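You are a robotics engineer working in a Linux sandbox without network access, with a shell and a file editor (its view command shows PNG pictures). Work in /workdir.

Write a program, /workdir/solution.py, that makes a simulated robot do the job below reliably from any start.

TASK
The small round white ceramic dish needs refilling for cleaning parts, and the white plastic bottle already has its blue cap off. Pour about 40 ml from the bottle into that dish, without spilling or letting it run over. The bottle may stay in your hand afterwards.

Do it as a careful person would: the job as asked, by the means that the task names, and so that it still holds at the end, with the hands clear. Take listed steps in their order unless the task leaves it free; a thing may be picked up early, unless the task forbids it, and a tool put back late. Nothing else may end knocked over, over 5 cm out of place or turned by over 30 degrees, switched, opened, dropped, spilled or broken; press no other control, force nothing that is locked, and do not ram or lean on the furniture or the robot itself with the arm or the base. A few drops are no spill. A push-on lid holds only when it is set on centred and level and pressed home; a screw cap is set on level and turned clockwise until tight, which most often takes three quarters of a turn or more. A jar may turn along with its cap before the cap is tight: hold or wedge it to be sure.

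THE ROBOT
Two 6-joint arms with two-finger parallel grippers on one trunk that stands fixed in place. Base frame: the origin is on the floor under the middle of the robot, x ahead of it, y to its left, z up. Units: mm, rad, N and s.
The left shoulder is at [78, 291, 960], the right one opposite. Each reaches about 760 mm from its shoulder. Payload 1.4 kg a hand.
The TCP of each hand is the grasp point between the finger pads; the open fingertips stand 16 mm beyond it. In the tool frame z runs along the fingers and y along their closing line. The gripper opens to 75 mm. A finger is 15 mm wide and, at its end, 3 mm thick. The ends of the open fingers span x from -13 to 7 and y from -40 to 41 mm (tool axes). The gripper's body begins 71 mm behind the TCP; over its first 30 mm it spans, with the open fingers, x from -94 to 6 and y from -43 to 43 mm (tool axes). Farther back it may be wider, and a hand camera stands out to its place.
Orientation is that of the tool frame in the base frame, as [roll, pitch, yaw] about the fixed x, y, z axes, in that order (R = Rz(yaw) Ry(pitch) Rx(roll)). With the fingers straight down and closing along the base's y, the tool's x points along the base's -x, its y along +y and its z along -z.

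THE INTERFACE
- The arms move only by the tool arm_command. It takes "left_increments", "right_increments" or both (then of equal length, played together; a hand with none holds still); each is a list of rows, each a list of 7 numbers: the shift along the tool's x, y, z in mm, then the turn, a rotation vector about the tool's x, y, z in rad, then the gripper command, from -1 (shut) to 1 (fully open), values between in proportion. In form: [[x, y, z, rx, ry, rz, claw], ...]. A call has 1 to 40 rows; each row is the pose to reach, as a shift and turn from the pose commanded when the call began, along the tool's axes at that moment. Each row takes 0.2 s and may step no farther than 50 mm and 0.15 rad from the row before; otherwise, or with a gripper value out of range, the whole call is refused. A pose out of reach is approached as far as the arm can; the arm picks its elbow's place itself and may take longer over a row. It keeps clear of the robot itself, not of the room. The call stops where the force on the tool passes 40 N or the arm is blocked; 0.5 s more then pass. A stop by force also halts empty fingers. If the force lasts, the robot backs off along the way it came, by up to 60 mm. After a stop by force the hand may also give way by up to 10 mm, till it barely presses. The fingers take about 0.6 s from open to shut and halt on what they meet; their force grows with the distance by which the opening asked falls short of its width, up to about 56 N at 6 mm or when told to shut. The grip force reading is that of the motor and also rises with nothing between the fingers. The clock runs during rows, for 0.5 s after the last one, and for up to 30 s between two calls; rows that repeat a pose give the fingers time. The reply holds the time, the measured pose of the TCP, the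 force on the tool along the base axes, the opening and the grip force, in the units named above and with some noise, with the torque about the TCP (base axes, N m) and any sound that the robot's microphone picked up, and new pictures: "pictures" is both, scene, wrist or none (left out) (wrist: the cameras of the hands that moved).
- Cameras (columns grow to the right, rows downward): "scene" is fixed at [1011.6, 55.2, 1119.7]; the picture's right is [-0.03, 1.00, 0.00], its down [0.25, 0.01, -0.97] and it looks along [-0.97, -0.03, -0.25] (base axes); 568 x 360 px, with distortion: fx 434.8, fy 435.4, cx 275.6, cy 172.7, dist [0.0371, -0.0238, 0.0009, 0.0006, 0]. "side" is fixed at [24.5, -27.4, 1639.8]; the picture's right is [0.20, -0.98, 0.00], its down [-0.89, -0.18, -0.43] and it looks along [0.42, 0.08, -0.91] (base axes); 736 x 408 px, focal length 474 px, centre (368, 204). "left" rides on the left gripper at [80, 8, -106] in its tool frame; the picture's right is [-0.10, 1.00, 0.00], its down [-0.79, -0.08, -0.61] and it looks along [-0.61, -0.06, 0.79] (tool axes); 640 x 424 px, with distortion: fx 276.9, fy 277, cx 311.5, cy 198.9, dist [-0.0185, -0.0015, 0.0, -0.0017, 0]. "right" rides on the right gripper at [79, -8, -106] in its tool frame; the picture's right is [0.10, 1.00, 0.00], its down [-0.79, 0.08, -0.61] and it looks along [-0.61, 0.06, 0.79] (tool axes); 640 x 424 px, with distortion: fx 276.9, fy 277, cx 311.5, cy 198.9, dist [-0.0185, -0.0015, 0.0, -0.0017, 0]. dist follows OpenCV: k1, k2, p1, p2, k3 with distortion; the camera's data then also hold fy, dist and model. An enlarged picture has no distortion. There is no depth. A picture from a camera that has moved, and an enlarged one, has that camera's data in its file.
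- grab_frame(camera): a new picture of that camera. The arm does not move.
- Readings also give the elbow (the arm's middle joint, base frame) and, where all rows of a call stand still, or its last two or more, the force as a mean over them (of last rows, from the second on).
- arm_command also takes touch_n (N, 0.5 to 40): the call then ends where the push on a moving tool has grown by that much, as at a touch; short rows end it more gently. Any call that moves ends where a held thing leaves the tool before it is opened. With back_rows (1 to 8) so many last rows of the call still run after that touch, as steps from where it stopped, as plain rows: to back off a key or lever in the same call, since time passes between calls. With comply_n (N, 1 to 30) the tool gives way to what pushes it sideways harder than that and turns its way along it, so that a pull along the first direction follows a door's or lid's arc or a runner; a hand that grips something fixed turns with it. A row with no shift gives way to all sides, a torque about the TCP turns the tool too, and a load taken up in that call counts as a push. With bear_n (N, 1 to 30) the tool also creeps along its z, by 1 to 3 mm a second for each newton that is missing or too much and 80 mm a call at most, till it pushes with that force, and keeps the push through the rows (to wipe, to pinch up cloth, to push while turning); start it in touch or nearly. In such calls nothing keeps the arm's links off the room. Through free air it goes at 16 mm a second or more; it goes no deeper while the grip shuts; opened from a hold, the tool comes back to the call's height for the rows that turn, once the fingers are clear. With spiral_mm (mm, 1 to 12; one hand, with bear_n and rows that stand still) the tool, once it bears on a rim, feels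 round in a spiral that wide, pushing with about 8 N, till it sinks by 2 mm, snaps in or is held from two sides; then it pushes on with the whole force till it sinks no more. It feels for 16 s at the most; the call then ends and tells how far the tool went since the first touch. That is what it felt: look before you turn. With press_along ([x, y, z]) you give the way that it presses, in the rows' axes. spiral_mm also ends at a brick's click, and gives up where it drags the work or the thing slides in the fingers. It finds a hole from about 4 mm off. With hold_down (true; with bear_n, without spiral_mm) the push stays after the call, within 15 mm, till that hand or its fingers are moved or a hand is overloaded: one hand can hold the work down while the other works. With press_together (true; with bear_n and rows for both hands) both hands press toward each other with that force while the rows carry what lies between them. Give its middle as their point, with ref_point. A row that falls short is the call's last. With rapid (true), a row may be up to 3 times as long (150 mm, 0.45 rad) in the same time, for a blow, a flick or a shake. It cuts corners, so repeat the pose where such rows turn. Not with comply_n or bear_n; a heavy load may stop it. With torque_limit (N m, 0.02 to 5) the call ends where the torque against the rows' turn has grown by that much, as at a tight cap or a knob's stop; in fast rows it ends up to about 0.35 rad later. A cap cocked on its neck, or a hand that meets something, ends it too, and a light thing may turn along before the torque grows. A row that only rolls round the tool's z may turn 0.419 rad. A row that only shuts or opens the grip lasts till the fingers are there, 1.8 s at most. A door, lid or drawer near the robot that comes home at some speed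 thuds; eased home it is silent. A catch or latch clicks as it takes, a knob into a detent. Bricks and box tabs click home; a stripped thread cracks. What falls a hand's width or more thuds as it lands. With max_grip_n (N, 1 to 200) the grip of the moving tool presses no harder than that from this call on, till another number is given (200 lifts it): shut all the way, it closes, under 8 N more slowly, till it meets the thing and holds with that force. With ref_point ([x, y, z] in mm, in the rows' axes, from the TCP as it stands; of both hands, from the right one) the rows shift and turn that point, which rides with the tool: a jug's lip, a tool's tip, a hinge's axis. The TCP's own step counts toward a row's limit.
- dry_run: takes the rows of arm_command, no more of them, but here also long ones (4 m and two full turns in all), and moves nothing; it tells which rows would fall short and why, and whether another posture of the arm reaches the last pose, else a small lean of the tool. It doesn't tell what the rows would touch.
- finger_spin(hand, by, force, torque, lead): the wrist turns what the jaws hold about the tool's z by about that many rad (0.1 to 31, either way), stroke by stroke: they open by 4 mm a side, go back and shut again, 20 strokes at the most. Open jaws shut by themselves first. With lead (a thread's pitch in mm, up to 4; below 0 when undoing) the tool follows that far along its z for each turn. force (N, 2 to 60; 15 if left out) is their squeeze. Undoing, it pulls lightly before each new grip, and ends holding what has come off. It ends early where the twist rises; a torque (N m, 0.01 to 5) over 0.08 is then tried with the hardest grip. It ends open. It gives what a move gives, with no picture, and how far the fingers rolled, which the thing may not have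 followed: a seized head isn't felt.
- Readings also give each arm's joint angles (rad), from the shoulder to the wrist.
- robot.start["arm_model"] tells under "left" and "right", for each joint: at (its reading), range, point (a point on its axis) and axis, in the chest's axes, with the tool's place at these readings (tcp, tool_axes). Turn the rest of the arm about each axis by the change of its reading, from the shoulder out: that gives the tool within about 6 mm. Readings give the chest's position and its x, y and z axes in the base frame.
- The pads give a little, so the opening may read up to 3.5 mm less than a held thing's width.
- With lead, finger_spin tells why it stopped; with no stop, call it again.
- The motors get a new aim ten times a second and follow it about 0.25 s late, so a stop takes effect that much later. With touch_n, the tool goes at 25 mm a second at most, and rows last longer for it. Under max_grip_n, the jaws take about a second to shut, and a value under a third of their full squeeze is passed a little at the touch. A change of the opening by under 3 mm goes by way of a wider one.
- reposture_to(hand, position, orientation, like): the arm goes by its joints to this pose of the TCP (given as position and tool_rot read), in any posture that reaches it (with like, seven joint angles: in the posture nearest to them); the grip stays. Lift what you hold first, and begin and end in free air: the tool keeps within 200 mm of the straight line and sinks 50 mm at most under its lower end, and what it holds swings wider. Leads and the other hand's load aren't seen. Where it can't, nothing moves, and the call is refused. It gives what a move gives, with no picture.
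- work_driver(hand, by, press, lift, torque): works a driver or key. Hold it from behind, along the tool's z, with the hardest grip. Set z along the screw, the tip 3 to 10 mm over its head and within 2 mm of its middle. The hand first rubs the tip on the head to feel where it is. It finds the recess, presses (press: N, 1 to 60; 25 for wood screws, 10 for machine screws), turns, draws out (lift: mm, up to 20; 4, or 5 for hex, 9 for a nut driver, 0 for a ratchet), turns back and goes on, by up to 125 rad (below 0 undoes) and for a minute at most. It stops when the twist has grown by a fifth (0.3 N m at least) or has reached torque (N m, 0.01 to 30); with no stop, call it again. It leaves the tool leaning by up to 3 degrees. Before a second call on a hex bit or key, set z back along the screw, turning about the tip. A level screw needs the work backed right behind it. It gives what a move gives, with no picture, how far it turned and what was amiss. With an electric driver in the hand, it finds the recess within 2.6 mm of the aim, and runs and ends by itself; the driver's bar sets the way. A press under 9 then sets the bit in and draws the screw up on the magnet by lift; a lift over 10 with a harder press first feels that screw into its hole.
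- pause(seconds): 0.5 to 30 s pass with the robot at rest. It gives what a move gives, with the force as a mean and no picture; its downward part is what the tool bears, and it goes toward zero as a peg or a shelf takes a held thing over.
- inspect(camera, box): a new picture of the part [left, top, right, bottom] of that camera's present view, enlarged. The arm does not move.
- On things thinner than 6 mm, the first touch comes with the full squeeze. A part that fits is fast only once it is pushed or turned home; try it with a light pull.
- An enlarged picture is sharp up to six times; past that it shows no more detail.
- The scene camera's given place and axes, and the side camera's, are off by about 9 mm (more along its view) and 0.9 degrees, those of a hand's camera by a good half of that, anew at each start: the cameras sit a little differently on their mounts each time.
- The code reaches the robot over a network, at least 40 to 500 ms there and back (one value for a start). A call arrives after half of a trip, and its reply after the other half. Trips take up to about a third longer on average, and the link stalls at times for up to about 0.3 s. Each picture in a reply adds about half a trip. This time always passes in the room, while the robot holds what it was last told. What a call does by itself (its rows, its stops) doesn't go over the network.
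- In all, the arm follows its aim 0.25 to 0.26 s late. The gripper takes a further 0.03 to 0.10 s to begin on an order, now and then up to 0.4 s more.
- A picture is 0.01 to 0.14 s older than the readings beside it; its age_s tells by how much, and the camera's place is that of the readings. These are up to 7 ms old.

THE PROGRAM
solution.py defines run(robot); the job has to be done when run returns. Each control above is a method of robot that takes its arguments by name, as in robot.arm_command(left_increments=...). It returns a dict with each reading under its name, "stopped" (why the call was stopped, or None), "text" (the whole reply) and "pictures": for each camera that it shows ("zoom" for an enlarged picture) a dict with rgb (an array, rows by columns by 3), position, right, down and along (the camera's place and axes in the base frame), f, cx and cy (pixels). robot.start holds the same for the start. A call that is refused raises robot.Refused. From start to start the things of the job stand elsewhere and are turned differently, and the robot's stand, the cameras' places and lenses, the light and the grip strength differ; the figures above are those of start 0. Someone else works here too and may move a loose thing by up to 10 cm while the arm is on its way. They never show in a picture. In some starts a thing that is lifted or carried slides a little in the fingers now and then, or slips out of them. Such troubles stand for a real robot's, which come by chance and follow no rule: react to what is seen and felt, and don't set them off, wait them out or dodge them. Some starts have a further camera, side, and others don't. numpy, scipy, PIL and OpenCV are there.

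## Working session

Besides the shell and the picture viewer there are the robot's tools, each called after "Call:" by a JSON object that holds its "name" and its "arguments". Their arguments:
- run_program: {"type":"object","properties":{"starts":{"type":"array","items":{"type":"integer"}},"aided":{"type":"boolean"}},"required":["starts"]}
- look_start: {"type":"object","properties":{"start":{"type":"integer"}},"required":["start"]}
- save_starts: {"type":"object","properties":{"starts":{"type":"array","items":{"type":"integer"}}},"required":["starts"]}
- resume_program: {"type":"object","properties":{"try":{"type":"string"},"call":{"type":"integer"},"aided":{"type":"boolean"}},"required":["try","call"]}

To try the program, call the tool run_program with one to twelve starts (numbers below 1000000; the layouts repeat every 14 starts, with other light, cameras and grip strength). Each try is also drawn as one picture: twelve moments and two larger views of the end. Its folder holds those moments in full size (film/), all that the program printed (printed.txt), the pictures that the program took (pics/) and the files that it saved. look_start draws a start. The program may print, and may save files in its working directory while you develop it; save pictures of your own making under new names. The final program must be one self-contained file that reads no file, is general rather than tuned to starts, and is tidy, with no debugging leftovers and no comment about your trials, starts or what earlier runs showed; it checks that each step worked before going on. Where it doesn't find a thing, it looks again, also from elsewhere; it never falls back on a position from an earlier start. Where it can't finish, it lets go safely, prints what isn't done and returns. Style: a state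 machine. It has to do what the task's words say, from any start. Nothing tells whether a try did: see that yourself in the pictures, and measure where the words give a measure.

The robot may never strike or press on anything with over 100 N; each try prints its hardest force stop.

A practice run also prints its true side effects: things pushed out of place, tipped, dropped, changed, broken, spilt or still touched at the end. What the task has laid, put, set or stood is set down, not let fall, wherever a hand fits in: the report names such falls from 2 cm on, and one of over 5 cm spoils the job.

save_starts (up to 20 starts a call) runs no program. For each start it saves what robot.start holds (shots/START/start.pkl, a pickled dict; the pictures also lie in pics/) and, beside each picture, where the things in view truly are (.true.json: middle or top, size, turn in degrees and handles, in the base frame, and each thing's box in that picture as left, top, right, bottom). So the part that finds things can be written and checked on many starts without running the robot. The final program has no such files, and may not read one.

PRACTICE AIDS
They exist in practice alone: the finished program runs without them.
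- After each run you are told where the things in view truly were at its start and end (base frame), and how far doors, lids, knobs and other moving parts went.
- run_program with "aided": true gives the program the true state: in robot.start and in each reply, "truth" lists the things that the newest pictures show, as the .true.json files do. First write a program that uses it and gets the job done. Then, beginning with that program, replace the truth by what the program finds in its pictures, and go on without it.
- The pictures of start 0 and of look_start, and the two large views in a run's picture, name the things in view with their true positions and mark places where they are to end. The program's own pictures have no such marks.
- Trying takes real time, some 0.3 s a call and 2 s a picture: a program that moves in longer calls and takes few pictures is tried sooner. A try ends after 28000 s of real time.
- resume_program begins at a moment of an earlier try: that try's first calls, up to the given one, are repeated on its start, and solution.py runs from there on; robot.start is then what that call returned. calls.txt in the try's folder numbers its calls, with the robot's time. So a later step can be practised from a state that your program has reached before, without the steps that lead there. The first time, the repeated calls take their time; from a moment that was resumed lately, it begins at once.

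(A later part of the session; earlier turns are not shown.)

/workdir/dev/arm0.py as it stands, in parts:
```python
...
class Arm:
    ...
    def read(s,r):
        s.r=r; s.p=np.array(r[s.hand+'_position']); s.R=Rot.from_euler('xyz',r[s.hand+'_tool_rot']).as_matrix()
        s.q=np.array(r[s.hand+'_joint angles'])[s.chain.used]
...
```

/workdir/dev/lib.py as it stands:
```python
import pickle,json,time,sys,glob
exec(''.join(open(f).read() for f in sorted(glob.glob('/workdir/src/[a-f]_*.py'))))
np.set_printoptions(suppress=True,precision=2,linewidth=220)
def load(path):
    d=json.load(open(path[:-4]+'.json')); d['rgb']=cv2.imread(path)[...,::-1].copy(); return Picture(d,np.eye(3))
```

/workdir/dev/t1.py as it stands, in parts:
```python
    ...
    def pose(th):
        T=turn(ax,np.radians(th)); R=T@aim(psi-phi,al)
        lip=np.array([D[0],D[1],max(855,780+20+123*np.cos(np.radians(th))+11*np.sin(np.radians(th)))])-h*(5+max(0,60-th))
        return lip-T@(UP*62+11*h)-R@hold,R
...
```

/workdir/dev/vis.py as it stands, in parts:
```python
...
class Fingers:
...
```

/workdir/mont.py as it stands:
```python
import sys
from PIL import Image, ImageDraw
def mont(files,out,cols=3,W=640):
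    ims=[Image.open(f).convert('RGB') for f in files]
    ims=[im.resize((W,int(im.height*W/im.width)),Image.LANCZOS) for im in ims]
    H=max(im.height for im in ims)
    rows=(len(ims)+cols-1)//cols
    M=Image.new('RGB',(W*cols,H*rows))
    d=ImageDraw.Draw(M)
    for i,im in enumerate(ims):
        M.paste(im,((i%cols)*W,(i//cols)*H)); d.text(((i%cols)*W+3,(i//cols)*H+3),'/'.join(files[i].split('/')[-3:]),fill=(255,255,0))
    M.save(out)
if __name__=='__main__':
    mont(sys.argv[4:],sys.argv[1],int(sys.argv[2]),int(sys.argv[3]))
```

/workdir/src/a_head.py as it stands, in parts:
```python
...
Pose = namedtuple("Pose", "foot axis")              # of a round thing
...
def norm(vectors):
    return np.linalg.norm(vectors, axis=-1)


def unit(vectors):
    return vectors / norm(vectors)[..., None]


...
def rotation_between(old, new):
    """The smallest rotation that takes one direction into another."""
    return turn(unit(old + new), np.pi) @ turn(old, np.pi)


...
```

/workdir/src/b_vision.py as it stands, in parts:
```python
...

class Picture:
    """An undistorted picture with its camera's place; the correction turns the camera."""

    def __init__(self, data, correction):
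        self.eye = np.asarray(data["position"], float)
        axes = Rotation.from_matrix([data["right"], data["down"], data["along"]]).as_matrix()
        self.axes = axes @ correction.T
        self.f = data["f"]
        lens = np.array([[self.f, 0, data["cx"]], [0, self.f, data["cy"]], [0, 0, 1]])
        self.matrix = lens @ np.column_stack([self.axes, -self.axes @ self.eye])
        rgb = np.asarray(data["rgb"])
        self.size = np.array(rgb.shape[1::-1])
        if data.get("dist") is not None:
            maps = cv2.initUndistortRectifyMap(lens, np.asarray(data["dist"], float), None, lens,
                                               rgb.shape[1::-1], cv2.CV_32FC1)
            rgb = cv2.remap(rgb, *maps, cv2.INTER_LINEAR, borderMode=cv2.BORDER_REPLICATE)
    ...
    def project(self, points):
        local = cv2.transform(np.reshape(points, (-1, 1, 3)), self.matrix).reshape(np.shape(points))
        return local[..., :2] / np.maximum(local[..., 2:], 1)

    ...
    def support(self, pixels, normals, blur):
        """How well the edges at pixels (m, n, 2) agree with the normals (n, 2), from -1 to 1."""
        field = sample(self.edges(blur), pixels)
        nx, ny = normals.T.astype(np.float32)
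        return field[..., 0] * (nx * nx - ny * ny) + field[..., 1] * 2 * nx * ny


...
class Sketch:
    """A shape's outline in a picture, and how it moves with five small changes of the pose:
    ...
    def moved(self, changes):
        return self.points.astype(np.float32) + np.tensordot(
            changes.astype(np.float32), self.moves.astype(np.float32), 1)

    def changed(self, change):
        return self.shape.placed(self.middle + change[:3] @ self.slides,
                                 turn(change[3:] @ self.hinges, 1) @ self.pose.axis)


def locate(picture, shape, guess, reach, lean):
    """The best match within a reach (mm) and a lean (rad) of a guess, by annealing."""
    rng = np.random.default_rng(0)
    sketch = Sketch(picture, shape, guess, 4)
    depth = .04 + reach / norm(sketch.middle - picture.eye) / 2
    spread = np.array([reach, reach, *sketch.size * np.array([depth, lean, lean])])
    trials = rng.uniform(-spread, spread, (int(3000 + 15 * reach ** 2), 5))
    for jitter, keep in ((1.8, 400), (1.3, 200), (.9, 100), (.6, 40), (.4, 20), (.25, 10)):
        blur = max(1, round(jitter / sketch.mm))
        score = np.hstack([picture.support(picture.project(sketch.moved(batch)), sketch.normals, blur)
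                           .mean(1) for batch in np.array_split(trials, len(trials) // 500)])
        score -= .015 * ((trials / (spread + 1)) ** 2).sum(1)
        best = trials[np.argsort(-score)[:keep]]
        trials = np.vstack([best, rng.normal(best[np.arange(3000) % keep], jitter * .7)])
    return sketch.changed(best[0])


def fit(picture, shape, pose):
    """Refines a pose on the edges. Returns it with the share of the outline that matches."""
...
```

```bash
cd /workdir; cut -c1-150 runs/013_start4/printed.txt | sed -n '4,75p' | sed 's/ [0-9.]*s$//'
```

```text
== choose [4 0s]
   plan right -1.04 grasp [43.4 30. ] pour [-26.6  30. ] 5.4 [ 0.2  0.6  1.1  1.   0.8 -1.5]
== watch [4 0s]
[7 18s] left dish q=0.25 mid [464.9 -98.3 761.2] d [ 24.9 -48.5 -32.8] tilt 3.8 dax 3.8 | [461, -67, 794] 0
watch: the dish is not where it was
== recover [7 18s]
== withdraw [7 18s]
== look [9 22s]
[11 22s] scene dish q=0.92 mid [440.3 -49.9 808.1] d [12.8 15.1 14.1] tilt 1.7 dax 1.7 | [461, -67, 794] 0
[13 22s] scene bottle q=0.94 mid [456.9  72.8 856.1] d [16.9 12.8 14.8] tilt 1.3 dax 1.3 | [475, 56, 841] 0
== choose [13 22s]
   plan left -1.09 grasp [-29.8  30. ] pour [ 17.4 -40. ] 7.3 [ 0.2  0.7  1.1  1.   1.1 -1.2]
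== watch [13 22s]
[16 40s] right dish q=0.92 mid [452.6 -59.9 799.2] d [ 12.6 -10.1   5.2] tilt 3.6 dax 3.6 | [461, -67, 794] 0
== reach [16 40s]
[19 45s] left bottle q=0.82 mid [468.9  52.1 852.7] d [ 13.2 -21.5  11.4] tilt 2.1 dax 2.1 | [475, 56, 841] 0
[23 50s] left bottle q=0.70 mid [466.4  53.8 849.2] d [-2.6  1.7 -3.6] tilt 2.5 dax 0.9 | [475, 56, 841] 0
[27 53s] left bottle q=0.61 mid [466.8  54.9 848.2] d [ 0.4  1.1 -1. ] tilt 2.9 dax 0.7 | [475, 56, 841] 0
== grasp [30 57s]
[32 57s] left bottle q=0.69 mid [465.7  54.3 847.9] d [-1.  -0.6 -0.2] tilt 2.7 dax 0.5 | [475, 56, 841] 0
== check_hold [35 64s]
[37 64s] left bottle q=0.54 mid [462.6  53.4 896. ] d [-0.8 -1.9 -0.4] tilt 2.1 dax 0.2 | [472, 55, 889] 1
   hold [ 6.7  2.5 65.4] [ 0.1 29.9  0. ] 42.6
== carry [37 64s]
[39 64s] right dish q=0.94 mid [462.6 -67.6 788.6] d [-0.4  0.1 -0.1] tilt 0.0 dax 0.0 | [461, -67, 794] 0
== check_hold [42 73s]
[44 73s] left bottle q=0.60 mid [408.3 -85.8 877.1] d [-1.1  0.2  0.7] tilt 56.1 dax 0.8 | [417, -81, 867] 59
   hold [ 8.   2.7 65.7] [ 0.1 30.7  0. ] 42.6
[46 73s] right dish q=0.93 mid [462.6 -67.5 788.6] d [0.  0.1 0.1] tilt 0.0 dax 0.0 | [461, -67, 794] 0
[47 73s] right bottle q=0.67 mid [418.3 -80.3 860.5] d [ 11.2   4.  -16.1] tilt 60.3 dax 3.9 | [417, -81, 867] 59
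[50 76s] right dish q=0.92 mid [462.6 -67.6 788.7] d [-0.  -0.1  0. ] tilt 0.0 dax 0.0 | [461, -67, 794] 0
[51 76s] right bottle q=0.65 mid [411.8 -83.3 853.5] d [-0.3 -0.1 -0.1] tilt 63.9 dax 0.3 | [410, -84, 859] 63
== pour [51 76s]
== check_hold [52 79s]
[54 79s] left bottle q=0.63 mid [401.4 -89.3 855.5] d [-0.3 -0.3 -0.1] tilt 67.8 dax 0.5 | [409, -85, 845] 71
   hold [ 7.9  2.9 66.1] [ 0.1 30.2  0. ] 42.6
[56 79s] right dish q=0.91 mid [462.6 -67.4 788.5] d [-0.   0.2 -0.2] tilt 0.1 dax 0.1 | [461, -67, 794] 0
[57 79s] right bottle q=0.63 mid [411.3 -85.1 839.4] d [ 1.2 -0.9 -0.3] tilt 71.2 dax 1.2 | [409, -85, 845] 71
== gauge [60 91s]
[63 95s] right dish q=0.94 mid [462.5 -67.4 788.6] d [-0.1 -0.   0. ] tilt 0.0 dax 0.0 | [461, -67, 794] 0
   GAUGE 20.2 ml [0.077, 11.6] next 91.5
== pour [63 95s]
== check_hold [64 97s]
[66 97s] left bottle q=0.66 mid [401.6 -89.8 858.7] d [ 0.1 -0.2 -0.1] tilt 68.4 dax 0.0 | [410, -86, 848] 71
   hold [ 7.7  3.  66.1] [ 0.1 30.2  0. ] 42.6
[68 97s] right dish q=0.94 mid [462.4 -67.4 788.6] d [-0.1  0.   0. ] tilt 0.1 dax 0.1 | [461, -67, 794] 0
[69 97s] right bottle q=0.63 mid [411.7 -85.7 842.8] d [ 1.3 -1.7  3.2] tilt 71.7 dax 0.3 | [410, -86, 848] 71
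== gauge [72 110s]
[75 113s] right dish q=0.49 mid [456.6 -44.9 756.5] d [ -5.8  22.6 -32. ] tilt 5.6 dax 5.6 | [461, -67, 794] 0
   GAUGE 0.0 ml [0.006, 22.3] next 95.5
== pour [75 113s]
== check_hold [76 116s]
[78 116s] left bottle q=0.61 mid [396.5 -67.2 832.8] d [-0.3  0.4  0.4] tilt 68.8 dax 0.7 | [405, -64, 823] 72
   hold [ 8.4  3.  66. ] [-0.  30.9 -0. ] 42.4
[80 116s] right dish q=0.54 mid [459.7 -51.4 766.4] d [ 2.7 -5.2  9.8] tilt 4.1 dax 4.1 | [461, -67, 794] 0
[81 116s] right bottle q=0.60 mid [406.5 -63.7 817.7] d [ 2.  -1.5  9.6] tilt 72.7 dax 1.3 | [405, -64, 823] 72
== gauge [84 128s]
[87 132s] right dish q=0.57 mid [460.2 -61.2 777.6] d [-0.1 -9.  11.2] tilt 3.9 dax 3.9 | [461, -67, 794] 0
gauge: the dish doesn't fill
== recover [87 132s]
== set_down [88 137s]
== look [88 137s]
[91 138s] scene dish q=0.94 mid [440.4 -50.  808. ] d [12.9 15.  14. ] tilt 1.7 dax 1.7 | [461, -67, 794] 0
== choose [91 138s]
   plan left -1.02 grasp None pour [-132.6   30. ] 4.9 [ 0.1  0.6  1.3  1.   0.9 -1.3]
== watch [91 138s]
[94 147s] right dish q=0.89 mid [454.6 -59.1 803.8] d [14.6 -9.2  9.8] tilt 3.6 dax 3.6 | [461, -67, 794] 0
== carry [94 147s]
[96 147s] right dish q=0.88 mid [462.7 -66.8 789.6] d [0. 0. 0.] tilt 0.0 dax 0.0 | [461, -67, 794] 0
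== check_hold [99 157s]
[101 157s] left bottle q=0.67 mid [499.9 -19.8 866. ] d [0.7 0.1 0.7] tilt 56.0 dax 0.6 | [500, -20, 852] 55
   hold [ 9.   2.2 66. ] [ 0.  31.5  0. ] 42.5
```

```bash
cd /workdir; grep -n "left bottle" runs/013_start6/printed.txt | head -3 | cut -c1-150; head -8 runs/013_start6/printed.txt | tail -5| cut -c1-150; ls runs/013_start6/*.jpg | head -14 | tr '\n' ' '; ls runs/013_start4/pics/*left.png | head -3; ls runs/013_start6/pics/*left.png | head -8
```

```text
23:[36 47s] left bottle q=0.27 mid [639.1  -7.2 951.2] d [ 5.5 13.8 48.9] tilt 66.5 dax 12.6 | [634, -11, 937] 56 0.6s
38:[52 71s] left bottle q=0.27 mid [631.7 -67.3 919.4] d [ -2.8 -46.9  15.5] tilt 66.9 dax 9.1 | [633, -14, 912] 56 0.5s
54:[68 94s] left bottle q=0.28 mid [637.  -26.2 931.3] d [ 3.2 -4.  27.3] tilt 66.7 dax 12.7 | [633, -16, 917] 56 0.5s
== choose [4 0s]
   plan right -3.31 grasp [23.3 23. ] pour [120.8 -60. ] 10.8 [ 0.1  0.9  1.   0.5  0.6 -1.7]
== watch [4 0s]
[7 15s] left dish q=0.86 mid [616.9  32.7 802.5] d [-13.7  -7.8   8.5] tilt 5.2 dax 5.2 | [605, 30, 794] 0 0.9s
== reach [7 15s]
runs/013_start6/o002.jpg runs/013_start6/o004.jpg runs/013_start6/o007.jpg runs/013_start6/o010.jpg runs/013_start6/o015.jpg runs/013_start6/o019.jpg runs/013_start6/o022.jpg runs/013_start6/o027.jpg runs/013_start6/o029.jpg runs/013_start6/o033.jpg runs/013_start6/o035.jpg runs/013_start6/o036.jpg runs/013_start6/o040.jpg runs/013_start6/o043.jpg runs/013_start4/pics/000_left.png
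runs/013_start4/pics/007_left.png
runs/013_start4/pics/021_left.png
runs/013_start6/pics/000_left.png
runs/013_start6/pics/007_left.png
runs/013_start6/pics/032_left.png
runs/013_start6/pics/039_left.png
runs/013_start6/pics/050_left.png
runs/013_start6/pics/052_left.png
runs/013_start6/pics/059_left.png
runs/013_start6/pics/069_left.png
```

```bash
cd /workdir; python3 mont.py /tmp/m.png 3 520 runs/013_start4/pics/007_left.png runs/013_start4/o075.jpg runs/013_start6/pics/039_left.png runs/013_start6/o036.jpg runs/013_start0/o046.jpg runs/013_start0/o043.jpg
```

```text
(no output)
```

View /tmp/m.png

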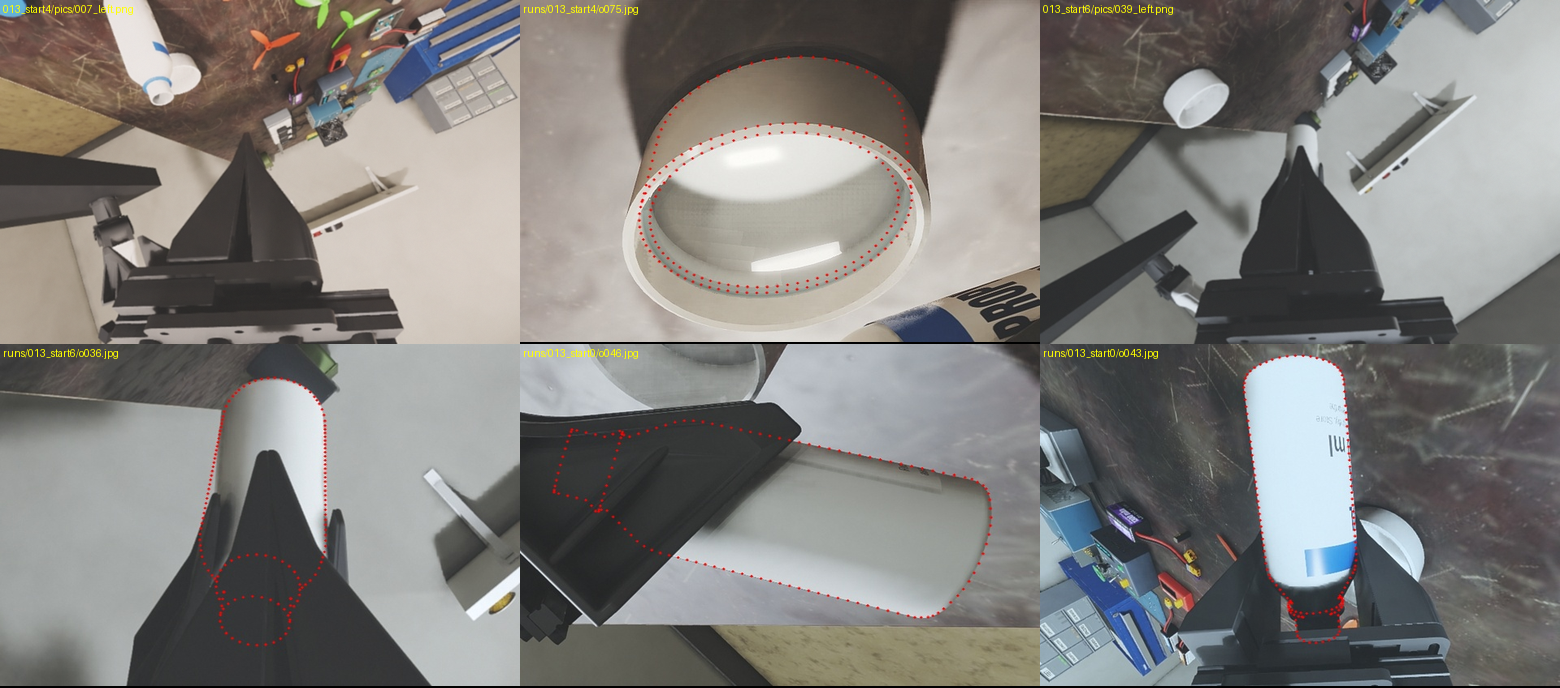

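```bash
cd /workdir; cp -r runs/013_start4/pics data/lv/013_4; cp -r runs/013_start0/pics data/lv/013_0; cd src; python3 - <<'E'
s=open('b_vision.py').read()
a=s.index('def locate'); b=s.index('def fit')
s=s[:a]+'''def locate(picture, shape, guess, reach, lean, depth):
    """The best match within a reach (mm), a lean (rad) and a share of the distance of a guess.
    Many random poses climb on their own, on ever finer edges, and the worse ones drop out."""
    rng = np.random.default_rng(0)
    sketch = Sketch(picture, shape, guess, 4)
    spread = np.array([reach, reach, *sketch.size * np.array([depth, lean, lean])])

    def rate(trials, grain):
        blur = max(1, round(grain / sketch.mm))
        batches = np.array_split(trials.reshape(-1, 5), trials.size // 2500)
        match = [picture.support(picture.project(sketch.moved(batch)), sketch.normals, blur).mean(1)
                 for batch in batches]
        return np.hstack(match).reshape(trials.shape[:-1]) - .015 * norm(trials / (spread + 1)) ** 2

    coarsest = min(1.8, .6 + reach / 12)
    seeds = rng.uniform(-spread, spread, (int(8000 + 12 * reach ** 2), 5))
    scores = rate(seeds, coarsest)
    for grain, keep in zip(np.geomspace(coarsest, .3, 7), (300, 200, 100, 50, 25, 12, 6)):
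        seeds = seeds[np.argsort(-scores)[:keep]]
        trials = seeds + rng.normal(0, grain * .6, (4000 // keep, keep, 5))
        trials[0] = seeds
        rated = rate(trials, grain)
        seeds, scores = trials[rated.argmax(0), np.arange(keep)], rated.max(0)
    return sketch.changed(seeds[scores.argmax()])


'''+s[b:]
s=s.replace('''class Picture:
    """An undistorted picture with its camera's place; the correction turns the camera."""

    def __init__(self, data, correction):
        self.eye = np.asarray(data["position"], float)
        axes = Rotation.from_matrix([data["right"], data["down"], data["along"]]).as_matrix()
        self.axes = axes @ correction.T
''','''class Fingers(Shape):
    """The edges of a hand's open fingers as its own camera sees them; the foot is the TCP."""

    EDGE = np.array([(-31, 0, -18), (-16.5, 0, 3.2), (-8, 0, 12.6), (-3.5, 0, 14.6), (7, 0, 14.5),
                     (6, 2.5, 16), (4, 5.5, 7), (4, 8, -6), (4, 12, -16), (4, 19, -32)])

    def __init__(self, rotation, opening):
        super().__init__("fingers", [(opening / 2, 0)], ())
        self.rotation = rotation

    def outline(self, pose, eye, step):
        lengths = np.append(0, np.cumsum(norm(np.diff(self.EDGE, axis=0))))
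        marks = np.arange(0, lengths[-1], step / 2)
        line = np.column_stack([np.interp(marks, lengths, c) for c in self.EDGE.T]) + [0, self.radius, 0]
        points, tangents = (line[1:] + line[:-1]) / 2, unit(np.diff(line, axis=0))
        frame = rotation_between(self.rotation[:, 2], pose.axis) @ self.rotation
        return (pose.foot + np.vstack([points, points * [1, -1, 1]]) @ frame.T,
                np.vstack([tangents, tangents * [1, -1, 1]]) @ frame.T)


class Picture:
    """An undistorted picture. Its camera is turned and shifted, in its own axes, by a correction."""

    def __init__(self, data, turned, shifted):
        axes = Rotation.from_matrix([data["right"], data["down"], data["along"]]).as_matrix()
        self.axes = turned @ axes
        self.eye = data["position"] + shifted @ self.axes
''')
open('b_vision.py','w').write(s)
s=open('../dev/lib.py').read().replace("np.eye(3))","np.eye(3),np.zeros(3))"); open('../dev/lib.py','w').write(s)
E
cat > ../dev/f1.py <<'E'
exec(open('/workdir/dev/lib.py').read())
out=[];data=[]
for z in (1,2,5,6,7,13):
    s=pickle.load(open(f'shots/{z}/start.pkl','rb'))
    for k,h in ((5,'left'),(6,'right')):
        pic=load(f'data/z{z}/00{k}_zoom.png'); R=Rotation.from_euler('xyz',s[h+'_tool_rot']).as_matrix(); p=np.array(s[h+'_position'])
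        F=Fingers(R,75); pose,q=fit(pic,F,locate(pic,F,Pose(p,R[:,2]),10,.01,.09))
        print(z,h,s[h+'_opening'],'%.2f'%q,pic.axes@(pose.foot-p),R.T@(pose.foot-p),np.degrees(R.T@pose.axis)[:2])
        im=pic.rgb.astype(np.uint8)[...,::-1].copy()
        for u in pic.project(F.outline(pose,pic.eye,4)[0]): cv2.circle(im,tuple(int(x) for x in np.round(u*16)),16,(0,0,255),-1,cv2.LINE_AA,4)
        out.append(im[100:])
cv2.imwrite('/tmp/m.png',np.vstack([np.hstack(out[i:i+3]) for i in range(0,6,3)]))
E
cd ..; python3 dev/f1.py
```

```text
1 left 75.0 0.79 [-0.77  0.42 -4.91] [ 2.74 -0.51 -4.14] [0.98 0.08]
1 right 74.9 0.79 [-4.   -1.47 -6.7 ] [ 4.86 -4.49 -4.4 ] [0.97 0.7 ]
2 left 75.0 0.79 [ 6.03  5.6  -2.66] [-3.37  5.73 -5.53] [1.   0.21]
2 right 74.9 0.80 [ 3.65 -0.29 -1.1 ] [ 1.25  3.54 -0.68] [0.77 0.4 ]
5 left 75.1 0.79 [4.25 3.5  1.31] [-3.97  3.88 -1.1 ] [1.07 0.48]
5 right 75.1 0.78 [  3.14  -1.94 -10.48] [ 8.22  2.35 -7.09] [ 0.4  -0.24]
6 left 74.6 0.71 [ 5.33  6.89 -4.05] [-3.46  5.03 -7.42] [ 0.37 -0.78]
6 right 75.2 0.61 [ 7.39 -2.36 -5.58] [ 5.98  6.83 -2.97] [ 1.41 -0.45]
7 left 75.0 0.80 [-6.49  1.3  -1.13] [ 0.31 -6.49 -1.7 ] [1.45 0.17]
7 right 74.9 0.80 [ 3.36  3.07 -2.95] [-0.3   3.4  -4.21] [ 0.86 -0.86]
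13 left 74.8 0.74 [-2.18  0.27 -7.33] [ 4.46 -1.78 -5.96] [1.07 0.2 ]
13 right 75.2 0.76 [ 4.16 -0.5  -2.76] [ 2.49  3.93 -1.88] [ 0.79 -0.84]
```

View /tmp/m.png

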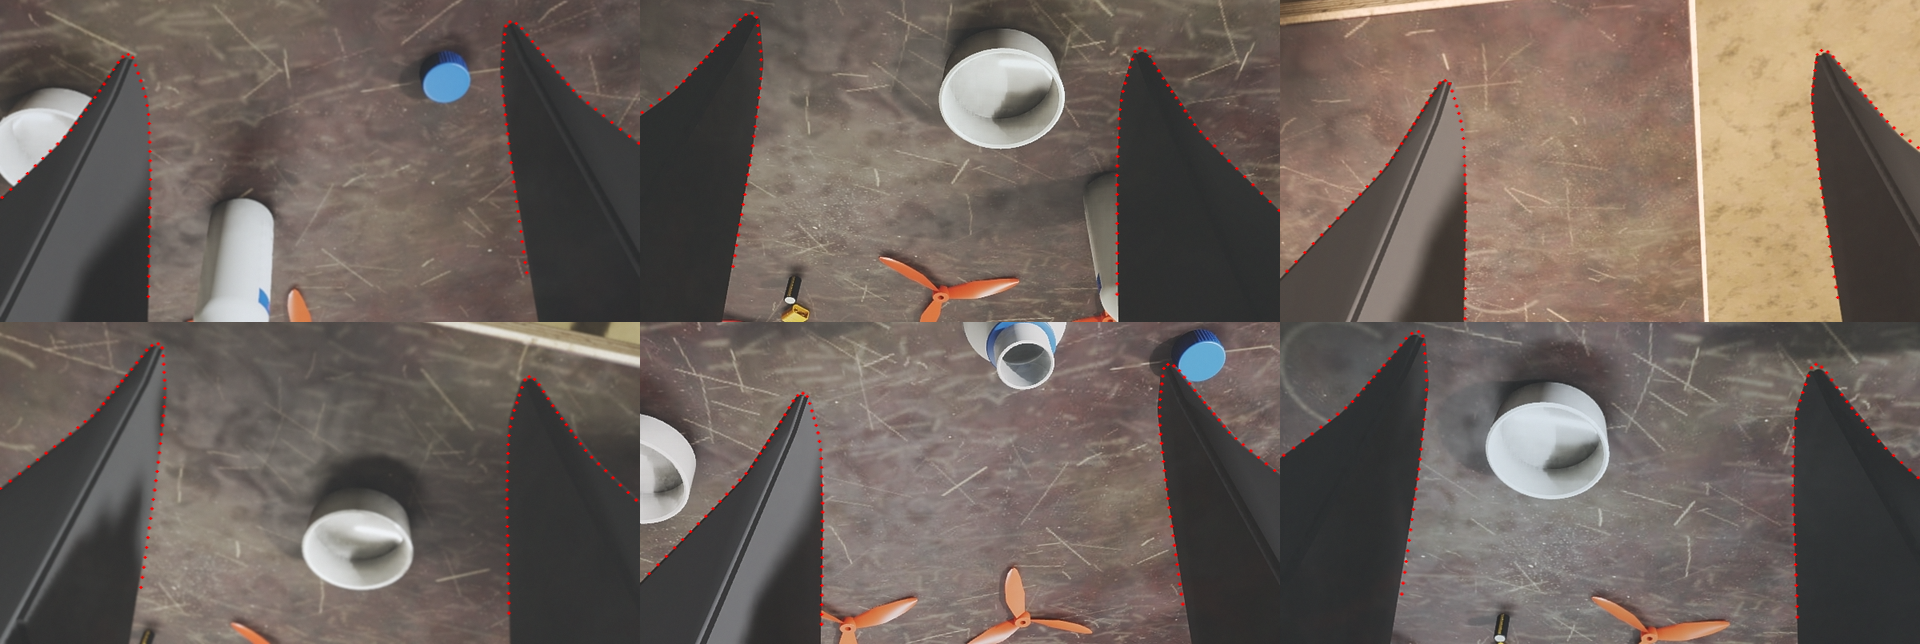

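```bash
cd /workdir; cat > dev/f2.py <<'E'
exec(open('/workdir/dev/lib.py').read())
res=[]
for z in range(20):
    s=pickle.load(open(f'shots/{z}/start.pkl','rb'))
    for h in ('left','right'):
        pic=Picture(s['pictures'][h],np.eye(3),np.zeros(3)); R=Rotation.from_euler('xyz',s[h+'_tool_rot']).as_matrix(); p=np.array(s[h+'_position'])
        F=Fingers(R,75); pose,q=fit(pic,F,locate(pic,F,Pose(p,R[:,2]),10,.01,.09))
        res.append([q,*(pic.axes@(pose.foot-p)),*(R.T@(pose.foot-p))])
res=np.array(res); print(res[[2,3,4,5,10,11,12,13]]); print(res.mean(0),res.std(0),res.min(0),res.max(0),sep='\n')
E
python3 dev/f2.py
```

```text
[[  0.92  -0.88   0.52  -5.17   2.83  -0.61  -4.4 ]
 [  0.92  -3.96  -1.53  -6.78   4.95  -4.46  -4.43]
 [  0.92   5.96   5.62  -3.13  -3.09   5.69  -5.92]
 [  0.75   3.36   0.21  -2.32   1.57   3.22  -1.96]
 [  0.92   4.05   3.52   1.13  -3.85   3.69  -1.27]
 [  0.91   3.01  -1.94 -10.57   8.26   2.22  -7.16]
 [  0.81   5.17   7.1   -4.54  -3.31   4.88  -7.93]
 [  0.69   7.39  -2.47  -5.67   6.14   6.82  -2.97]]
[ 0.89 -0.27  0.33 -0.42  0.05 -0.26 -0.54]
[0.07 3.75 2.88 5.66 3.98 3.64 5.03]
[  0.69  -8.35  -5.81 -10.74  -8.68  -7.99  -7.97]
[ 0.99  7.39  7.1  16.02  8.26  6.82 13.51]
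```

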